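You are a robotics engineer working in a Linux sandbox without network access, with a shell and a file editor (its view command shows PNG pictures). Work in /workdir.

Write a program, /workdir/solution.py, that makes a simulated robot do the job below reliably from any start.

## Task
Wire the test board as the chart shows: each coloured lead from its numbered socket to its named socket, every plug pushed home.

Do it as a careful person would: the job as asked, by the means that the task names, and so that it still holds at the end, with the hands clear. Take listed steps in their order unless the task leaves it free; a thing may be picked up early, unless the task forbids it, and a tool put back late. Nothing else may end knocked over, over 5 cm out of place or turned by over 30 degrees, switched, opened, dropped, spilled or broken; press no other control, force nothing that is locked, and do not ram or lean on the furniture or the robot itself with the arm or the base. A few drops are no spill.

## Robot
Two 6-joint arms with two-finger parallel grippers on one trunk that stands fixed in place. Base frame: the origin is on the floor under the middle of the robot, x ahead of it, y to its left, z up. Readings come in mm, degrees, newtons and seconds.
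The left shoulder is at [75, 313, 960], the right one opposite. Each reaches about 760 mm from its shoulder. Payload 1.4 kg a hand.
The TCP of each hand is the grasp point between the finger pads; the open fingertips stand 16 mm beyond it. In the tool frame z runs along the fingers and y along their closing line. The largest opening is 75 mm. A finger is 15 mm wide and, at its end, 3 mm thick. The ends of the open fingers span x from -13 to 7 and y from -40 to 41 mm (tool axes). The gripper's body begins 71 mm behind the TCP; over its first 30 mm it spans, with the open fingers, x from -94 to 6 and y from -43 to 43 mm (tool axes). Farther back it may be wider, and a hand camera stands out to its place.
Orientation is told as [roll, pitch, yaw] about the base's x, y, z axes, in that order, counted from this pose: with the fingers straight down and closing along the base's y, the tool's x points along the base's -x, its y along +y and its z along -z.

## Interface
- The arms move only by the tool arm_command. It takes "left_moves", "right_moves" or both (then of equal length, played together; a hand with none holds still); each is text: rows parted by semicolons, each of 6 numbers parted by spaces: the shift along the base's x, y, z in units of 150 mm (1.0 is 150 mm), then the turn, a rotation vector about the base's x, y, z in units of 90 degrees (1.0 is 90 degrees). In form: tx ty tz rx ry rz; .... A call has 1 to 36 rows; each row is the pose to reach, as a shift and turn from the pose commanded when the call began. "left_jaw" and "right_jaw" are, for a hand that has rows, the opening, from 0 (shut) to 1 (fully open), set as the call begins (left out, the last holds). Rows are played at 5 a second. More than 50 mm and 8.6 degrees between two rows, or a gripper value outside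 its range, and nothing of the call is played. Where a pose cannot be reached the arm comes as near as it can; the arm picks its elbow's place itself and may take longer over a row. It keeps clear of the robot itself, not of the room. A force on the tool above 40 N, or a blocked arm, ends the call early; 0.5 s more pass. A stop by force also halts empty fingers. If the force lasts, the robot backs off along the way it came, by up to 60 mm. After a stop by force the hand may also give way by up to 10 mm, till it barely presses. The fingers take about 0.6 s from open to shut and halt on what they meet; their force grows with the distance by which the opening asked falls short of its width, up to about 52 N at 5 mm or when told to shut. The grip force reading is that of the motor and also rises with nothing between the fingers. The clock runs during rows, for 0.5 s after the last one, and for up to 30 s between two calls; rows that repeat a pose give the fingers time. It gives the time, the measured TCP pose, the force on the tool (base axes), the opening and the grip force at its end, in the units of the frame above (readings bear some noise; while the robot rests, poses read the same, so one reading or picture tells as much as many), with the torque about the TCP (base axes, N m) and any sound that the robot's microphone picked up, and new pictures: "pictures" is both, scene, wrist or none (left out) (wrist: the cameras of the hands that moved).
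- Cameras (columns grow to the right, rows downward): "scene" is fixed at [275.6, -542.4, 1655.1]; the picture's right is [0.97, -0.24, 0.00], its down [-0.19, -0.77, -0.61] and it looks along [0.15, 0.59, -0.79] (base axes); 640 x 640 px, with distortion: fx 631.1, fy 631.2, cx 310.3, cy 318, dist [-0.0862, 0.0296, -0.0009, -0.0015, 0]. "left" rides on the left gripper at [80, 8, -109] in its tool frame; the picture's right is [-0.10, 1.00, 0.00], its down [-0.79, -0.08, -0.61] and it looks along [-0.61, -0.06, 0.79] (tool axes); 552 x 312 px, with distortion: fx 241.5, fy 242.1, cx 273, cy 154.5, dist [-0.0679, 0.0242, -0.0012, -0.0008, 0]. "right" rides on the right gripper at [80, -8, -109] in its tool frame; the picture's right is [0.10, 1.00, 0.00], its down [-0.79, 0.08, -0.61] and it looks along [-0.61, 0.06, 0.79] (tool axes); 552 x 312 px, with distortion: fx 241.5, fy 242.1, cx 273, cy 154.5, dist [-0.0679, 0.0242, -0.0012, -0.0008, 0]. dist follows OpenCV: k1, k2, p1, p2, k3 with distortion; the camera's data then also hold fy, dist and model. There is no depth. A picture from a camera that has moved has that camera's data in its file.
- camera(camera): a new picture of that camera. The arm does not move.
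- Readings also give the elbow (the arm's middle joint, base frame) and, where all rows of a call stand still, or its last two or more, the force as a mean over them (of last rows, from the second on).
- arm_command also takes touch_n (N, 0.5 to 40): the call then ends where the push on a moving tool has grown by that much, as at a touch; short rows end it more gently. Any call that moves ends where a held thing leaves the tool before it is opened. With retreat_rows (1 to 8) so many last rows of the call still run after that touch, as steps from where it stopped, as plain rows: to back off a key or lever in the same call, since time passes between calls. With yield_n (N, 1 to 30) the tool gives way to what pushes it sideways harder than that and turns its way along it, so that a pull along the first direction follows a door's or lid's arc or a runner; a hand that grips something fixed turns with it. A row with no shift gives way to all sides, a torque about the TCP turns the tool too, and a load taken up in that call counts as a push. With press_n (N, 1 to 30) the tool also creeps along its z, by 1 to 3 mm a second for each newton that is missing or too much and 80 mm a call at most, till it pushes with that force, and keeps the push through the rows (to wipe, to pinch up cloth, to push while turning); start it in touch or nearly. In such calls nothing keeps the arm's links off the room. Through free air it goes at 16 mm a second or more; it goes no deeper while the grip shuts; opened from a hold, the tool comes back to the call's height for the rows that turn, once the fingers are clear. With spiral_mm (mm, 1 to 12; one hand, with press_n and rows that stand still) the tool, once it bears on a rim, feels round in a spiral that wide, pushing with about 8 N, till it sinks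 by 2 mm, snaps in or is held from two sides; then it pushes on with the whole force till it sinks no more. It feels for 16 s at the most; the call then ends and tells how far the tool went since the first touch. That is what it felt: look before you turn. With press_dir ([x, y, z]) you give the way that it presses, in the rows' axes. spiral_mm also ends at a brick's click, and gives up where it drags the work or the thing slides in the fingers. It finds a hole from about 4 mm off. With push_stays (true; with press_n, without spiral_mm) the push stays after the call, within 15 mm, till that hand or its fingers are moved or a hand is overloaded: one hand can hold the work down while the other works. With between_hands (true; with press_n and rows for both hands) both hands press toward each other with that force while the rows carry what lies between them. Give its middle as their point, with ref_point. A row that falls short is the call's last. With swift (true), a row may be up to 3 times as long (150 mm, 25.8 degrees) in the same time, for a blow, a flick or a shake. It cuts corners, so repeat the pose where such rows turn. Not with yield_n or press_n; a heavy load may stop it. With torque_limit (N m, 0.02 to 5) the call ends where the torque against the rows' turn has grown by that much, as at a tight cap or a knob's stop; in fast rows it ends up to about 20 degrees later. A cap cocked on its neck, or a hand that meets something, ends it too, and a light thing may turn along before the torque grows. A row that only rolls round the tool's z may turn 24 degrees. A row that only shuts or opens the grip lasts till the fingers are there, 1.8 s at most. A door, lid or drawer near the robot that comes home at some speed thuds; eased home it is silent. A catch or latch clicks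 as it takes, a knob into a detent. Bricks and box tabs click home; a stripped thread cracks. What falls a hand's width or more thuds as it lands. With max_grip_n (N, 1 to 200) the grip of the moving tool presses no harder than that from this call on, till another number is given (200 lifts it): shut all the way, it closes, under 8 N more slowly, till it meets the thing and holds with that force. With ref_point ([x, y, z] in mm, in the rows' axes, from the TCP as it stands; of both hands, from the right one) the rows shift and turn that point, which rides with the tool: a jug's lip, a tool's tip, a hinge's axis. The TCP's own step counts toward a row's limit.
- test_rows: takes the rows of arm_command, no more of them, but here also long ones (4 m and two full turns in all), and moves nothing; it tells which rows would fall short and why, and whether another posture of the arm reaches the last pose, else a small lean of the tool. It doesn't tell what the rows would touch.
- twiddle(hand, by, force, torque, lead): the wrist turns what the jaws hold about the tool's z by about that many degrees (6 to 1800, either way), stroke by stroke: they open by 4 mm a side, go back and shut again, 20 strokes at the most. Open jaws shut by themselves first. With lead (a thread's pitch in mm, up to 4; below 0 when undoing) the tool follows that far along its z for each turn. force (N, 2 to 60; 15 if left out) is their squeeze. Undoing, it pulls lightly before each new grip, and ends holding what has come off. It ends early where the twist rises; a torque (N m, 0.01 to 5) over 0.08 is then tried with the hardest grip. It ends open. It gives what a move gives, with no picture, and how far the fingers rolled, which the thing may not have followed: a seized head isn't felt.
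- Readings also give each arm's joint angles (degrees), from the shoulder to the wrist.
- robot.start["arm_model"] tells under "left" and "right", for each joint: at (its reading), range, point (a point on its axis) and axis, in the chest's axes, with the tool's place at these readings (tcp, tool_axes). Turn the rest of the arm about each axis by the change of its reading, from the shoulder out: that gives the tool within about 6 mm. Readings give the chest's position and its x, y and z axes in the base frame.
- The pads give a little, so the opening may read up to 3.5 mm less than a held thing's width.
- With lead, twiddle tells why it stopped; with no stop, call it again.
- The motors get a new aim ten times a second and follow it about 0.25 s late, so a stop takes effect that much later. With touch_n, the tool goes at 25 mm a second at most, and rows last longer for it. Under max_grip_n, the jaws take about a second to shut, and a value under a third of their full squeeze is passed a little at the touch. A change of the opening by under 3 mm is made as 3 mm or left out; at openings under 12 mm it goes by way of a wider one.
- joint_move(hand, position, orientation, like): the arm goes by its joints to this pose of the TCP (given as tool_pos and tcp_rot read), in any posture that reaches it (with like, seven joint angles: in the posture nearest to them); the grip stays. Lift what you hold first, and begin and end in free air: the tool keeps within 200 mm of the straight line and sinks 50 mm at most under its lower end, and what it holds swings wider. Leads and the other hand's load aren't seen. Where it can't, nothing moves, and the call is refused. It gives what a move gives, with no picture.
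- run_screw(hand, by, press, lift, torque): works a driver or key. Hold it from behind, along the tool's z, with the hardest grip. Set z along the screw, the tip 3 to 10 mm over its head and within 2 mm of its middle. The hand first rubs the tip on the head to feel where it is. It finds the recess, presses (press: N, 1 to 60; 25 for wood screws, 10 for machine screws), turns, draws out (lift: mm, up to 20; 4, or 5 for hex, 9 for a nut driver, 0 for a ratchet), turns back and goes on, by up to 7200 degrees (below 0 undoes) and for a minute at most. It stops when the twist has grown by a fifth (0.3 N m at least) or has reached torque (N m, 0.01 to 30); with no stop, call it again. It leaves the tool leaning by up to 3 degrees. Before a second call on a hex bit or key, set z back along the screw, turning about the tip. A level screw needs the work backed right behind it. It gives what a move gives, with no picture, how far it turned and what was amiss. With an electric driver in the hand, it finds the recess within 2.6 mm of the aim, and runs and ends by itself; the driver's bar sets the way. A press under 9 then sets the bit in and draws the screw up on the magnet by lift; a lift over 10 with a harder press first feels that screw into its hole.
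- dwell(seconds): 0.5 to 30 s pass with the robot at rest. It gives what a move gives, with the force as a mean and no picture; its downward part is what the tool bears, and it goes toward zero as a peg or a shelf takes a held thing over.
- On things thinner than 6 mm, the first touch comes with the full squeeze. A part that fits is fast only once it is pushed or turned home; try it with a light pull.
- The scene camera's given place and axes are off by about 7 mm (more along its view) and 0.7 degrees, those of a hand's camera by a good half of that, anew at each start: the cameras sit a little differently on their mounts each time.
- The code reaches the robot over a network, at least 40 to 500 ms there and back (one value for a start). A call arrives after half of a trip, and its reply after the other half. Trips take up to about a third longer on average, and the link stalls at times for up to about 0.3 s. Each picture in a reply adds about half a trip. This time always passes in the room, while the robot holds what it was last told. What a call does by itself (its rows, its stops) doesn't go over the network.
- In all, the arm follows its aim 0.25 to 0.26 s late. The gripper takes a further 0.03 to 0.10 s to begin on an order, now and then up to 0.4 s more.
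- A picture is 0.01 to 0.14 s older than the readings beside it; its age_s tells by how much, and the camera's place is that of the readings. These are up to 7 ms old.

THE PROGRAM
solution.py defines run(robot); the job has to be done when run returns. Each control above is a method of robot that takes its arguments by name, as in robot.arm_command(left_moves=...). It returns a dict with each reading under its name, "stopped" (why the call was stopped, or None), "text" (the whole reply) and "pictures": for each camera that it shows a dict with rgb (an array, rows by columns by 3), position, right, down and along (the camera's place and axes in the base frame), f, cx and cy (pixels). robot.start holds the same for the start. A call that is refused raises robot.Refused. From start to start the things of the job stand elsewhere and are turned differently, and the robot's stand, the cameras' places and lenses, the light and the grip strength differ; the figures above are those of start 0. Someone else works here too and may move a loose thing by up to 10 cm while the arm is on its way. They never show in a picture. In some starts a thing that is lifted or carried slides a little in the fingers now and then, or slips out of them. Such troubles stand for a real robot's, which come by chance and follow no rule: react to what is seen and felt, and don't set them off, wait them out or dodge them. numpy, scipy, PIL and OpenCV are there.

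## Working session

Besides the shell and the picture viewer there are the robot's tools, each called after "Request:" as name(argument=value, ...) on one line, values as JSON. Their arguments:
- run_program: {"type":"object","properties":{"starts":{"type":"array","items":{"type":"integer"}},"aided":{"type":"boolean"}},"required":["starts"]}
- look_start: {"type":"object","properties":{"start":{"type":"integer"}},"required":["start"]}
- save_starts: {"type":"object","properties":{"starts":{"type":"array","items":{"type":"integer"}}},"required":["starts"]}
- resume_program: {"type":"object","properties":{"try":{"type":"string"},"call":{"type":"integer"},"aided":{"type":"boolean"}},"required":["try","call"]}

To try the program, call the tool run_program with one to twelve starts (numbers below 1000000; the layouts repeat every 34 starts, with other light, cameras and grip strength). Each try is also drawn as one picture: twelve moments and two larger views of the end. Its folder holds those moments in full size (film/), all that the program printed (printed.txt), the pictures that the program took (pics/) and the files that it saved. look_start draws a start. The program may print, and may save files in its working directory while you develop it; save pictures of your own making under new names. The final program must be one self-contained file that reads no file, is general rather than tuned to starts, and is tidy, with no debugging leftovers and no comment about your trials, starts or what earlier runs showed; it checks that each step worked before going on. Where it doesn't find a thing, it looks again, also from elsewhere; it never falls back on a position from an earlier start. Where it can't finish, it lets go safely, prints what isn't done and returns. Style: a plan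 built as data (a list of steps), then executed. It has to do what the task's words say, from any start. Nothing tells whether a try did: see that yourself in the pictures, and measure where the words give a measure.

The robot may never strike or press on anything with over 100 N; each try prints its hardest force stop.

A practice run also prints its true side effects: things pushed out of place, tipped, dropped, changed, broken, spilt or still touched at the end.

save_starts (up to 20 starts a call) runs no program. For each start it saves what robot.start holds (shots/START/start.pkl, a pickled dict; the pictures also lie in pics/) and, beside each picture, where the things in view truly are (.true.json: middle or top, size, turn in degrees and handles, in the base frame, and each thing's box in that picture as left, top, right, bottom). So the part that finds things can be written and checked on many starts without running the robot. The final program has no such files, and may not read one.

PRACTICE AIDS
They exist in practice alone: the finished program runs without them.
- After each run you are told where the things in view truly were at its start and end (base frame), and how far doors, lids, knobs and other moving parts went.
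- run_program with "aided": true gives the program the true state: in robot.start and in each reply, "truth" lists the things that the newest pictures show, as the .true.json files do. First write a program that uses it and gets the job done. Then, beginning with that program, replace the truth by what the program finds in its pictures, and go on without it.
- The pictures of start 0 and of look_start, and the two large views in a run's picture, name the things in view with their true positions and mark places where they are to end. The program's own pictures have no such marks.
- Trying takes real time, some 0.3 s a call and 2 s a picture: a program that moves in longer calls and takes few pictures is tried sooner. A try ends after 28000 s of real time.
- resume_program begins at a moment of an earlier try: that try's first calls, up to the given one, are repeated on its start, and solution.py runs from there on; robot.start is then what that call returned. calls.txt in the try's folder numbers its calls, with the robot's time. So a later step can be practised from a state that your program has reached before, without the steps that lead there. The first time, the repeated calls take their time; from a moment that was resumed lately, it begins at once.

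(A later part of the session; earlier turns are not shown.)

```bash
cd /workdir && cat > I <<'EOF'
#!/bin/bash
# I run call [head n]: compact log of an insertion
./K $1 $2 999 'mv|tip_from|held|look|fit_board|clear_s' 230 | sed -E 's/^(mv . \[[-0-9. ]+\]) \[[-0-9. ]+\] err \[[-0-9. ]+\]/\1/' | awk '/^tip_from/{printf " tip%s %s %s",$2,$3,$4; next} {printf "\n%s",$0}' | sed -E 's/ w 15\.[0-9]//' | head -${3:-40}
EOF
chmod +x I; ./I 031_start0 107 42; ./I 031_start13 103 34
```

```text
mv l [483.3 126.7 1130.7] F [-2.2 -0.9 0.3]
mv r [437.1 -34.5 997.1] F [-2.7 -2.2 0.5] w 12.9
mv l [563.3 209.9 858.2] F [-4.82 1.01 -0.08]
mv r [533.6 50.7 992.5] F [-3.11 -4.14 0.48] w 12.9
mv l [562 210.2 828.1] F [0.48 -0.02 1.46]
look l 35 [green [576 204 813] 90 0 green [539 73 991] 19 88]
held_plug 54.16 [8.2 -0 26.3] slant 34.9 lean 0.3 centre [570.3 210.1 813.3]
fit_board 141.81 d [-0.4 2 -0.3]
mv l [558.9 213.2 817.2] F [0.23 -0.59 1.68]
mv l [557.8 213.1 814.8] F [0 -0.2 1.58]
mv l [555 213.8 812.2] F [-0.7 0.1 3.5] tip[-6 0.6 -0.5]
mv l [555.2 213.6 812.2] F [-6.1 1.1 2.6] tip[-6 0.4 -0.5]
mv l [555.3 212.9 811.6] F [-5.7 1.1 4.1] tip[-6 -0.2 -1.1]
mv l [555.5 213.6 812] F [-6.2 0.5 5] tip[-5.9 0.5 -0.8]
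mv l [555.9 214 811.8] F [-6.8 0.7 6.8] tip[-5.6 0.9 -1]
mv l [556 213.3 811.3] F [-7.7 0.5 7.3] tip[-5.7 0.3 -1.5]
mv l [556.6 213.8 811.6] F [-8.4 1.4 7] tip[-5.3 0.8 -1.3]
mv l [557 213.3 811.6] F [-7.8 1 6.8] tip[-5.1 0.4 -1.3]
mv l [557.9 213.7 811.1] F [-7.8 1.6 7.7] tip[-4.2 0.8 -1.8]
mv l [556.8 214.2 810.2] F [0.27 -1.18 12.91]
mv l [556.1 213.1 809.6] F [-1.26 -0.18 15.68]
mv l [556.2 213.9 807.9] F [-3.54 0.12 20.36]
mv l [555.5 213.2 806.2] F [-1.91 0.04 21.07]
mv l [555.4 213.5 803.8] F [-1.68 0.07 21.71]
mv l [556.8 212.5 802] F [1.01 -0.01 21.67]
mv l [559.2 212.2 799.7] F [1.01 -0.1 22.51]
mv l [558.6 211.6 798.3] F [3.93 -0.72 23.27]
mv l [558 211.3 795.2] F [4.87 -0.85 23.25]
mv l [557.5 211.5 793] F [3.7 -0.46 26.59]
mv l [560.5 212 809.8] F [5.7 -1.3 -1.9]
mv l [559.8 211.7 821.9] F [-3.9 1.6 -1.2]
mv l [547.4 213.4 824.8] F [5 -1.3 -0.7]
mv l [548.4 213.3 818] F [-1.84 0.69 1.56]
mv l [548.5 212.8 815.1] F [-0.58 0.34 2.16]
mv l [573.4 211.2 813.5] F [-4.6 1 0.7]
mv l [573.8 211.6 821.8] F [-0.2 0.2 -1.7]
mv l [561.5 198.7 822.4] F [4.8 -1.3 -0.1]
mv l [561.2 198.7 817.7] F [0.12 0.2 1.67]
mv l [561.7 199.5 814.6] F [-0.73 0.75 1.87]
mv l [558.2 229 811.1] F [6.3 -1.5 -2.2]
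mv l [559.1 228.2 822.6] F [1.1 -0.8 -2.7]

mv l [489.5 112.5 1089.7] F [-4.8 1.3 -0.8]
mv r [406.3 -7.2 983] F [-3.5 -2.9 0.4]
mv l [513.2 138 1071.8] F [-3.4 -0.2 0.5]
mv r [429.2 -3.2 984.1] F [-4.2 -2.2 0.4]
mv l [520.4 195.2 858.3] F [-4.56 1.01 -0.21]
mv r [488.4 35.2 991.6] F [-1.46 -2.65 0.57]
mv l [519.4 195.5 828.6] F [-0.18 -0.44 2.25]
look l 35 [green [487 63 990] 21 85 green [524 205 812] 90 1]
held_plug 40.3 [8.7 -0 27.5] slant 35.3 lean 0.94 centre [528.1 195.2 812.6]
fit_board 169.52 d [0.6 1.8 -0.3]
mv l [517 196.9 817.3] F [-0.29 -0.25 1.9]
mv l [515.3 196.7 816.1] F [2.12 -0.56 0.29]
mv l [513.4 197.7 813.4] F [1.4 -1 6.7] tip[-6.2 0.2 -0.5]
mv l [513.5 197.6 813.5] F [-3.8 0.1 4] tip[-6.2 0.1 -0.5]
mv l [513.8 197.7 813.2] F [-6.3 -0.2 5.4] tip[-6 0.2 -0.8]
mv l [514.2 197.7 813.6] F [-6.3 0.1 6.5] tip[-5.8 0.3 -0.5]
mv l [514.5 197.8 813.3] F [-7.3 0.7 8.2] tip[-5.6 0.4 -0.8]
mv l [514.8 197.4 813.4] F [-7.8 0.9 8.7] tip[-5.6 0.1 -0.7]
mv l [515 197.5 813.3] F [-6.8 0.9 8.8] tip[-5.5 0.2 -0.9]
mv l [516 197.8 812.8] F [-9.7 0.5 11.1] tip[-4.5 0.5 -1.3]
mv l [516.5 197.5 812.6] F [-10.4 1.9 12.2] tip[-4.3 0.3 -1.6]
mv l [517.2 196.9 812.7] F [-8.5 3.1 11.4] tip[-3.6 -0.2 -1.4]
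mv l [519.7 196.8 812.8] F [-6.9 0.7 8.8] tip[-1 -0.3 -1.4]
mv l [522 196.9 811.8] F [-6.6 0.9 6.5] tip[1.6 -0.1 -2.3]
mv l [520.6 196.3 822.9] F [1.4 -0.7 -1.6]
mv l [505.4 197.6 824.2] F [5.2 -0.4 -2.3]
mv l [506.2 197.4 818.6] F [0.47 -0.5 1.34]
mv l [506.1 197.2 816.1] F [-0.59 0.28 1.78]
mv l [533.7 195.8 816.5] F [-4.3 0.8 0.5]
mv l [531.6 196.5 823.4] F [-0.6 -0.7 -2]
mv l [518.3 182.5 823.4] F [4.7 -0.2 -0.8]
mv l [519.7 182.1 818.5] F [-3.53 1.09 1.08]
mv l [518.6 183.5 816.6] F [-0.49 0.35 1.42]
```

```bash
cd /workdir && for a in "031_start30 421" "031_start30 459" "031_start30 575" "031_start4 248"; do ./I $a 400 | grep -B9 snap | cut -c1-110; echo; done
```

```text
mv l [459.9 264.6 812.4] F [-7.5 0.8 12.2] tip[-3.2 0.3 -0.6]
mv l [461.5 264.3 812.2] F [-7 1.9 10.9] tip[-1.6 0 -0.8]
mv l [463 264.2 811.4] F [-5.9 1.4 8] tip[-0.1 -0.1 -1.6]
mv l [463.3 264.4 811.5] F [-6.6 1.5 6.6] tip[0.1 0.1 -1.5]
mv l [463.8 264.4 811.1] F [-6.8 1.1 8.7] tip[0.4 0.2 -2]
mv l [462.2 263.5 808.7] F [-0.16 0.37 7.99]
mv l [461.8 263.7 807.2] F [-3.36 0.24 11.57]
mv l [460.9 264.1 805.3] F [-2.66 0.41 16.54]
mv l [459.4 263.9 802.4] F [-0.76 0.76 15.22]
mv l [459.1 263.9 800.6] F [-1.14 0.41 16.07]  [heard: snap]

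mv l [365.7 219.4 813.8] F [-5.7 2 8.8] w 14.8 tip[-2.4 0.4 -1.6]
mv l [367.2 219.3 813.9] F [-7.9 2.9 12.7] w 14.8 tip[-0.9 0.4 -1.5]
mv l [368.1 219.3 814] F [-5.7 1.6 8.4] w 14.8 tip[-0 0.3 -1.4]
mv l [370.2 218.8 813.1] F [-3.7 0.6 3.4] w 14.8 tip[2.1 -0.3 -2.2]
mv l [370.4 219.2 812.6] F [-5.3 0.5 4.8] w 14.8 tip[2.3 0.1 -2.7]
mv l [369.3 219.3 810.7] F [-0.85 0.15 6.47] w 14.8
mv l [368.5 219.1 808.9] F [-0.03 -0.29 9.89] w 14.8
mv l [367.8 219.5 806.9] F [-3.09 -0.16 14.7] w 14.8
mv l [366.2 219.4 804.9] F [0.62 -0.17 12.72] w 14.8
mv l [366 220 802.4] F [1.4 -1.25 13.12] w 14.8  [heard: snap]

mv r [462.4 10.5 814.7] F [0.1 -0.6 4.8] w 14.8 tip[-4.8 -1 0]
mv r [462.9 10.2 814.4] F [-3.8 -4.5 7.1] w 14.8 tip[-4.3 -1.4 -0.2]
mv r [463.4 9.8 814.2] F [-6.2 -3.7 8.7] w 14.8 tip[-3.9 -2 -0.5]
mv r [463.8 10.2 814.3] F [-5.5 -4.1 8] w 14.8 tip[-3.8 -1.9 -0.3]
mv r [464.4 10.2 814.6] F [-6.8 -5.5 8.3] w 14.8 tip[-3.2 -2 -0.1]
mv r [465 10 814.4] F [-6.8 -4.9 10.6] w 14.8 tip[-2.8 -2.4 -0.3]
mv r [466.7 11.4 812.8] F [-4.2 -1.9 5.5] w 14.8 tip[-1 -1 -1.9]
mv r [466 10.9 810] F [-0.17 0.57 7.33] w 14.8
mv r [465.6 10.9 808] F [0.51 1.51 11.86] w 14.8
mv r [464.9 10.7 804.5] F [0.12 0.22 12.11] w 14.8  [heard: snap]

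mv l [410.4 317 808.8] F [-5.1 0.1 2.9] tip[3.3 0.1 -2.4]
mv l [410.8 317.3 808] F [-6.6 -0.1 7.9] tip[3.5 0.3 -3.3]
mv l [409.3 317.2 805.9] F [0.26 -0.31 8.06]
mv l [409.2 316.5 804.6] F [-2 -0.17 13.51]
mv l [408.1 316.8 802.9] F [-2.62 0.06 17.05]
mv l [406.6 317.1 801.1] F [-3.58 -0.2 20.23]
mv l [405.3 316.6 798.9] F [-1.93 0.27 21.27]
mv l [403.4 316.8 796.6] F [-1.5 0.11 21.31]
mv l [401.3 316.1 793.4] F [-1.64 0.35 22.92]
mv l [400.2 317.1 791.1] F [1.07 0.06 23.51]  [heard: snap]
```

```bash
cd /workdir; wc -l src/*.py; cat src/i_plug.py
```

```text
   199 src/a_base.py
   271 src/b_fit.py
   279 src/c_see.py
   237 src/d_motion.py
   125 src/dev.py
    99 src/e_survey.py
   190 src/f_job.py
   177 src/g_pick.py
   192 src/h_pass.py
   143 src/i_plug.py
   115 src/j_plan.py
  2027 total


# ---------------------------------------------------------------- plugging in

TIP_LENGTH = TIP_END[2]


def pressing(hand, pose, force):
    """The aim that makes the soft joints put this force on the fingertips without giving way."""
    q = joints(hand, pose)[0]
    tool, axes, places = forward(hand, q)
    torque = (axes * np.cross(place(tool, [-6, 0, 12]) - places, force)).sum(1) / 1000
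    return forward(hand, q + np.degrees(torque / JOINT_STIFFNESS))[0]


def tool_for(board, tip, hold):
    """The tool pose that has the held plug upright, the end of its tip at this point of the board."""
    return grasp_of(compose(board, Pose(tip + TIP_LENGTH * UP, UPRIGHT)), hold, 180 * (hold.R[1, 0] < 0))


def carry(job, hand, poses):
    """Takes the plugging hand to the first of its poses; the helper, if it holds the lead, stays within reach of them all."""
    arms, helper, goals = job.arms, OTHER[hand], {hand: poses[0]}
    if helper in job.grips:
        offsets = [(-30, 160, 190), (10, 160, 190), (-30, 190, 160), (-80, 170, 160), (20, 200, 140), (-30, 120, 220)]
        points = [poses[-1].p + [x, SIDE[helper] * y, z] for x, y, z in offsets]
        goals[helper] = arms.best(([{helper: other, hand: pose} for pose in poses] for point in points
                                   for other in easy_on_cable(job, helper, point, poses[0].p + 60 * UP - point)[:8]),
                                  enough=min(CLEAR, 4 * arms.arm[hand].room(*poses)) - 1, board=100)[0][helper]
    job.travel(goals, step=25, board=30)


def tip_from(job, hand, board, hole):
    """Where the end of the held plug is, from a socket's opening in the board's axes."""
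    return place(compose(inverse(board), job.plug_of(hand)), TIP_LENGTH * UP) - hole


def feel_for_opening(job, hand, board, hole, span):
    """Sets the tip down short of an opening and nudges it forward; tells whether it has sunk in."""
    arms, level = job.arms, -np.inf
    goal = tool_for(board, hole + [-span, 0, 3], job.holds[hand])
    arms.settle(hand, goal, 0.7, 2)
    aim = shifted(arms.aim(hand), goal.p - arms.pose(hand).p - 3 * UP)
    for _ in range(int(2 * span) + 5):
        job.move({hand: pressing(hand, aim, -2.5 * UP)}, rest=1)
        tip = tip_from(job, hand, board, hole)
        level = max(level, tip[2])
        blocked = np.dot(arms.readings[hand + "_contact_force"], board.R[:, 0]) < -7
        if tip[2] < min(level - (1.2 if blocked else 1.8), -1.0):
            return True
        if tip[0] > span + 1 or np.dot(arms.readings[hand + "_contact_force"], board.R[:, 0]) < -11:
            break
        aim = shifted(aim, board.R @ [1.3, -0.5 * tip[1], 0])
    return False


def push_home(job, hand):
    """Pushes a plug on, deeper and harder while keeping it from jamming sideways; tells whether it snapped home."""
    arms, start, deeper, force = job.arms, job.arms.pose(hand), 2.0, 7.0
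    while deeper < 18 and force < 38:
        job.move({hand: pressing(hand, shifted(start, -deeper * UP), -force * UP)}, step=20, rest=2)
        felt = arms.readings[hand + "_contact_force"]
        if "snap" in arms.readings["text"]:
            job.move({hand: pressing(hand, shifted(start, -7 * UP), -2 * UP)}, step=20, rest=1)
            return True
        if dist(felt) > 29:
            break
        sideways = np.clip(np.dot(felt, job.board.R[:, 0]), -6, 6)
        deeper, force = deeper + 1.6 + 0.2 * sideways, force + 2.4 - 0.3 * sideways
    job.move({hand: shifted(start, -2 * UP)}, step=20)
    return False


def clear_socket(job, hand, board, hole):
    """Sweeps any cable off a socket with the plug's tip."""
    for start, end in (((-13, 0), (13, 0)), ((0, -14), (0, 14))):
        low, high = ([tool_for(board, hole + [*at, z], job.holds[hand]) for at in (start, end)] for z in (1.5, 12))
        job.move({hand: high[0]}, step=15)
        job.arms.settle(hand, low[0], 0.7, 2)
        job.move({hand: shifted(job.arms.aim(hand), low[1].p - low[0].p)}, step=6, rest=1)
        job.move({hand: high[1]}, step=15)


def plug_in(job, step):
    """Finds the socket with the tip, pushes the plug home and lets go of it."""
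    lead, hand, socket = step.lead, step.hand, step.socket
    arms, hole, board = job.arms, mouth(socket), job.board
    carry(job, hand, [tool_for(board, hole + z * UP, job.holds[hand]) for z in (45, -TIP_LENGTH)])
    for span, doubt in ((3.5, 1.5), (5.0, 3.0), (6.5, 5.0)):
        job.move({hand: tool_for(board, hole + 15 * UP, job.holds[hand])}, step=12, rest=2)
        board = job.board_in(job.watch(hand, across=1.0, along=3.0, slant=doubt))
        if feel_for_opening(job, hand, board, hole, span) and push_home(job, hand):
            job.seated.add(socket)
            job.let_go(hand, 28.0, back=80)
            return check_socket(job, hand, lead, socket)
        job.move({hand: shifted(arms.pose(hand), 14 * UP)}, step=8)
        clear_socket(job, hand, board, hole)
    job.grips[hand] = "rear"
    raise Failed("its plug did not go home")


# ---------------------------------------------------------------- plugs that are in

def seen_in(job, view, colour, socket):
    """The plug that a picture shows in a socket, and how far it stands above home; None if it shows none."""
    board = job.board_in(view)
    home = compose(board, Pose(mouth(socket), UPRIGHT))
    plug = plug_near(view, home, colour, 3.0, 0.5, 2.0)
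    return plug and (plug.pose, place(inverse(board), plug.pose.p)[2] - SOCKET_Z)


def check_socket(job, hand, lead, socket):
    seen_in(job, job.arms.look(hand), lead.colour, socket)


def grip_seated(job, lead, hand, socket, hold):
    arms, plug = job.arms, job.plug_at(socket)
    arms.grip(hand, 28.0, rows=1)
    grasp = grasp_of(plug, hold)
    arms.travel({hand: shifted(backed(grasp, 40), 50 * UP)}, board=30)
    job.move({hand: backed(grasp, 40)}, step=20, rest=3)
    seen = seen_in(job, arms.look(hand), lead.colour, socket)
    if not seen:
        job.seated.discard(socket)
        raise Failed("its plug is no longer in its socket")
    reach_in(job, hand, grasp_of(seen[0], hold), 40)
    if not job.take(hand, "neck", seen[0]):
        raise Failed("its plug was missed")


def pull_out(job, step):
    """Takes a lead that is in at one end only out again, to begin anew with it."""
    arms, lead, hand, socket = job.arms, step.lead, step.hand, job.ends_in(step.lead)[0]
    arms.travel({OTHER[hand]: HOME[OTHER[hand]]})
    grip_seated(job, lead, hand, socket, step.hold)
    start = arms.pose(hand)
    for higher, force in zip(np.arange(2, 22, 2), np.arange(3, 33, 3)):
        job.move({hand: pressing(hand, shifted(start, higher * UP), force * UP)}, step=15, rest=2)
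        if "pop" in arms.readings["text"]:
            break
    job.seated.discard(socket)
    job.move({hand: shifted(start, 30 * UP)}, step=20)
    hoist(job, hand)
```

```bash
cd /workdir; cat src/d_motion.py
```

```text
# ---------------------------------------------------------------- motion

# Balls (x, y, z, radius) that cover the gripper in the tool's frame; a finger's y counts from its pad.
FINGER_BALLS = np.array([(-2, 1.5, 9, 7.5), (-6, 3, -4, 11), (-11, 6, -20, 16), (-14, 10, -44, 22), (-42, 8, -46, 17),
                         (-72, 8, -58, 18)], float)
PALM_BALLS = np.array([(x, y, -82, 30) for x in (-18, -70) for y in (-22, 22)] +
                      [(-44, 0, -120, 35), (-44, 0, -166, 42), (92, 0, -120, 22), (55, 0, -112, 12), (20, 0, -110, 15)], float)
WORLD = Pose(np.zeros(3), np.eye(3))
FURNITURE = {"table": (WORLD, (-500, -2000, 0), (2000, 2000, TABLE_Z)), "stand": (WORLD, (-500, -480, 840), (150, 480, 900))}
CLEAR = 25.0


def between(hand, start, goal, part, by_joints):
    if by_joints:
        first, last = joints(hand, start)[0], joints(hand, goal)[0]
        return forward(hand, first + (last - first) * part)[0]
    return Pose(start.p + (goal.p - start.p) * part, rotmat(rotvec(goal.R @ start.R.T) * part) @ start.R)


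def gap(first, second):
    return (dist(first[:, None, :3], second[:, :3]) - first[:, 3:] - second[:, 3]).min()


class Arm:
    """What is known of one arm: its joint offsets, its flex under its weight, its camera's mount, its load."""

    def __init__(self, hand):
        self.hand = hand
        self.offset, self.flex = np.zeros(6), np.zeros(6)
        self.mount = self.seen_mount = self.white = None
        self.hanging = np.zeros(3)  # from the fingers to the free end of a lead

    def balls(self, pose, width):
        """Balls that cover the arm and the lead that hangs from it."""
        _, axes, (_, upper, elbow, fore, wrist, _) = forward(self.hand, joints(self.hand, pose)[0])
        motor = SIDE[self.hand] * axes[4]
        finger = FINGER_BALLS + [0, width / 2, 0, 0]
        gripper = np.r_[finger, finger * [1, -1, 1, 1], PALM_BALLS]
        parts = np.linspace(0, 1, 6)[:, None]
        links = np.r_[upper + parts[1:] * (elbow - upper), elbow + parts * (fore - elbow),
                      [(fore + wrist) / 2 + 35 * motor, wrist + 68 * motor]]
        lead = pose.p + np.arange(dist(self.hanging), 70, -30)[:, None] * unit(self.hanging)
        return np.r_[np.c_[place(pose, gripper[:, :3]), gripper[:, 3]], np.c_[links, [48] * 5 + [53] * 5 + [50, 50, 44]],
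                     np.c_[lead, np.full(len(lead), 15)]]

    def slip(self, q):
        """How far the joints truly are beyond their readings."""
        tool, axes, places = forward(self.hand, q)
        lever = (axes * np.cross(place(tool, [0, 0, -120]) - places, -UP)).sum(1)
        return self.offset + self.flex * lever / 300

    def true(self, read):
        q = joints(self.hand, read)[0]
        return forward(self.hand, q + self.slip(q))[0]

    def command(self, pose):
        q = joints(self.hand, pose)[0]
        return forward(self.hand, q - self.slip(q - self.offset))[0]

    def room(self, *poses):
        """The least room left to a joint's limit at these poses; below 0 if one is out of reach."""
        least = np.inf
        for pose in poses:
            q, excess = joints(self.hand, pose)
            q = q - self.offset
            least = min(least, (q - JOINT_RANGE[:, 0]).min(), (JOINT_RANGE[:, 1] - q).min(), -50 * excess or np.inf)
        return least


class Arms:
    """Drives both arms. Poses given and returned are true ones, as far as the arms' errors are known."""

    def __init__(self, robot):
        self.robot = robot
        self.readings = dict(robot.start)
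        self.arm = {hand: Arm(hand) for hand in HANDS}
        self.sent = {hand: self.read(hand) for hand in HANDS}
        self.adrift = set()  # hands whose aim is in doubt since a stop
        self.boxes = dict(FURNITURE)
        self.slack = lambda poses: np.inf  # of whatever ties the hands
        self.chance = np.random.default_rng(0)

    def read(self, hand):
        turn = Rotation.from_euler("xyz", self.readings[hand + "_tcp_rot"], degrees=True)
        return Pose(np.array(self.readings[hand + "_tool_pos"], float), turn.as_matrix() @ DOWN)

    def pose(self, hand):
        return self.arm[hand].true(self.read(hand))

    def aim(self, hand):
        return self.arm[hand].true(self.sent[hand])

    def width(self, hand):
        return self.readings[hand + "_gripper_width"]

    def look(self, hand):
        reply = self.robot.camera(camera=hand)
        self.readings.update(reply)
        picture, arm = reply["pictures"][hand], self.arm[hand]
        if arm.mount is None:
            camera = Pose(np.array(picture["position"], float),
                          np.array([picture["right"], picture["down"], picture["along"]], float).T)
            arm.mount = arm.seen_mount = fit_mount([picture], compose(inverse(self.read(hand)), camera))
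        view = View(picture, compose(self.pose(hand), arm.mount), arm.white)
        view.covered = hand_mask(view, self.pose(hand), self.width(hand))
        return view

    def play(self, paths, opening=None, **options):
        """Runs rows of poses, one list for each moving hand; tells whether all were played."""
        paths = {hand: [self.arm[hand].command(pose) for pose in path] for hand, path in paths.items()}
        for first in range(0, len(next(iter(paths.values()))), 24):
            request = {}
            for hand, path in paths.items():
                start = self.sent[hand]
                rows = [np.r_[(pose.p - start.p) / 150, rotvec(pose.R @ start.R.T) / (np.pi / 2)]
                        for pose in path[first:first + 24]]
                request[hand + "_moves"] = "; ".join(" ".join(f"{v:.5f}" for v in row) for row in rows)
                if opening and hand in opening and first == 0:
                    request[hand + "_jaw"] = min(opening[hand] / OPEN, 1.0)
            reply = self.robot.arm_command(**request, **options)
            self.readings.update(reply)
            short = reply["stopped"] or "out of reach" in reply["text"]
            for hand, path in paths.items():
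                self.sent[hand] = self.read(hand) if short else path[first:first + 24][-1]
            if short:
                self.adrift.update(paths)
                return False
        return True

    def move(self, goals, by_joints=False, step=40.0, rest=0, **options):
        """Takes hands to their goals along a straight line, or evenly in their joints."""
        count = 1
        while True:
            paths = {hand: [between(hand, self.aim(hand), goal, k / count, by_joints) for k in range(count + 1)]
                     for hand, goal in goals.items()}
            excess = max(max(dist(b.p, a.p) / step, angle_of(b.R @ a.R.T) / min(7.5, step / 5))
                         for path in paths.values() for a, b in zip(path, path[1:]))
            if excess <= 1:
                return self.play({hand: path[1:] + path[-1:] * rest for hand, path in paths.items()}, **options)
            count = max(count + 1, int(count * excess))

    def margin(self, poses, nearer=None):
        """The room that is left, in mm, if hands stood at these poses: to joint limits, things and each other.

        nearer tells by how much the hands may come nearer than usual to a named box, or to each other.
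        """
        nearer = nearer or {}
        least = min(4 * self.arm[hand].room(pose) for hand, pose in poses.items())
        if least < 0:
            return least - 100
        both = {hand: poses[hand] if hand in poses else self.aim(hand) for hand in HANDS}
        least = min(least, self.slack(both))
        balls = {hand: self.arm[hand].balls(both[hand], self.width(hand)) for hand in HANDS}
        moved = np.concatenate([balls[hand] for hand in poses])
        for name, (frame, low, high) in self.boxes.items():
            local = (moved[:, :3] - frame.p) @ frame.R
            least = min(least, (dist(local, np.clip(local, low, high)) - moved[:, 3]).min() + nearer.get(name, 0))
        return min(least, gap(*balls.values()) + nearer.get("hands", 0))

    def travel(self, goals, step=40.0, **nearer):
        """Takes hands to their goals round all obstacles."""
        def margin(poses):
            return self.margin(poses, nearer)

        def way(first, last):
            """Whether the straight way (False) or that by joints (True) is free; None if neither is."""
            length = max(dist(first[h].p, last[h].p) + 3 * angle_of(first[h].R @ last[h].R.T) for h in goals)
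            parts = sorted(np.linspace(0, 1, int(length / 25) + 3), key=lambda part: abs(part - 0.5))
            for by_joints in (False, True):
                if all(margin({h: between(h, first[h], last[h], part, by_joints) for h in goals}) > need for part in parts):
                    return by_joints
            return None

        def detours():
            yield []
            for rise in (60, 120, 200):
                yield [{hand: shifted(poses[hand], rise * UP) for hand in goals} for poses in (start, goals)]
            for size in np.linspace(0.2, 2.0, 600):
                yield [{hand: Pose(middle.p + size * self.chance.normal([0, 30 * SIDE[hand], 20], 60),
                                   rotmat(self.chance.normal(0, 0.2 * size, 3)) @ middle.R)
                        for hand in goals for middle in [between(hand, start[hand], goals[hand], part, True)]}
                       for part in np.sort(self.chance.random(self.chance.integers(1, 3)))]

        start = {hand: self.aim(hand) for hand in goals}
        need = min(CLEAR, margin(start) - 4, margin(goals) - 4)
        if margin(goals) < 0:
            raise Failed("a pose is out of reach")
        for stops in detours():
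            legs = list(zip([start] + stops, stops + [goals]))
            if all(margin(stop) > need for stop in stops) and all(way(*leg) is not None for leg in legs):
                if not all(self.move(leg[1], way(*leg), step, 2 * (leg[1] is goals)) for leg in legs):
                    raise Failed("an arm was stopped on its way")
                return self.realign(goals)
        raise Failed("no free way was found")

    def realign(self, goals):
        """A stop under load leaves the robot's own aim off the one that is kept here; in free air that shows."""
        for hand in self.adrift & set(goals):
            self.adrift.remove(hand)
            self.wait(0.5)
            self.sent[hand] = self.read(hand)
            self.move({hand: goals[hand]}, rest=1)

    def best(self, options, enough=CLEAR, at_least=0.0, **nearer):
        """Of options in order of liking, each a list of hand poses, the first with enough room, else the roomiest."""
        most, choice = at_least, None
        for option in options:
            least = np.inf
            for poses in option:
                least = min(least, self.margin(poses, nearer))
                if least <= most:
                    break
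            if least > most:
                most, choice = least, option
            if most >= enough:
                break
        if choice is None:
            raise Failed("no pose with room enough was found")
        return choice

    def wait(self, seconds):
        self.readings.update(self.robot.dwell(seconds=seconds))

    def grip(self, hand, width, force=200, rows=4):
        self.play({hand: [self.aim(hand)] * rows}, opening={hand: width}, max_grip_n=force)
        return self.width(hand)

    def settle(self, hand, goal, within=0.6, tries=4):
        """Works against the joints' friction and sag until the tool reads at its goal."""
        for _ in range(tries):
            here, aim = self.pose(hand), self.aim(hand)
            if dist(goal.p, here.p) < within and angle_of(goal.R @ here.R.T) < 2 * within:
                break
            turn = rotmat(0.7 * rotvec(goal.R @ here.R.T))
            self.move({hand: Pose(aim.p + 0.9 * (goal.p - here.p), turn @ aim.R)}, rest=2)
```

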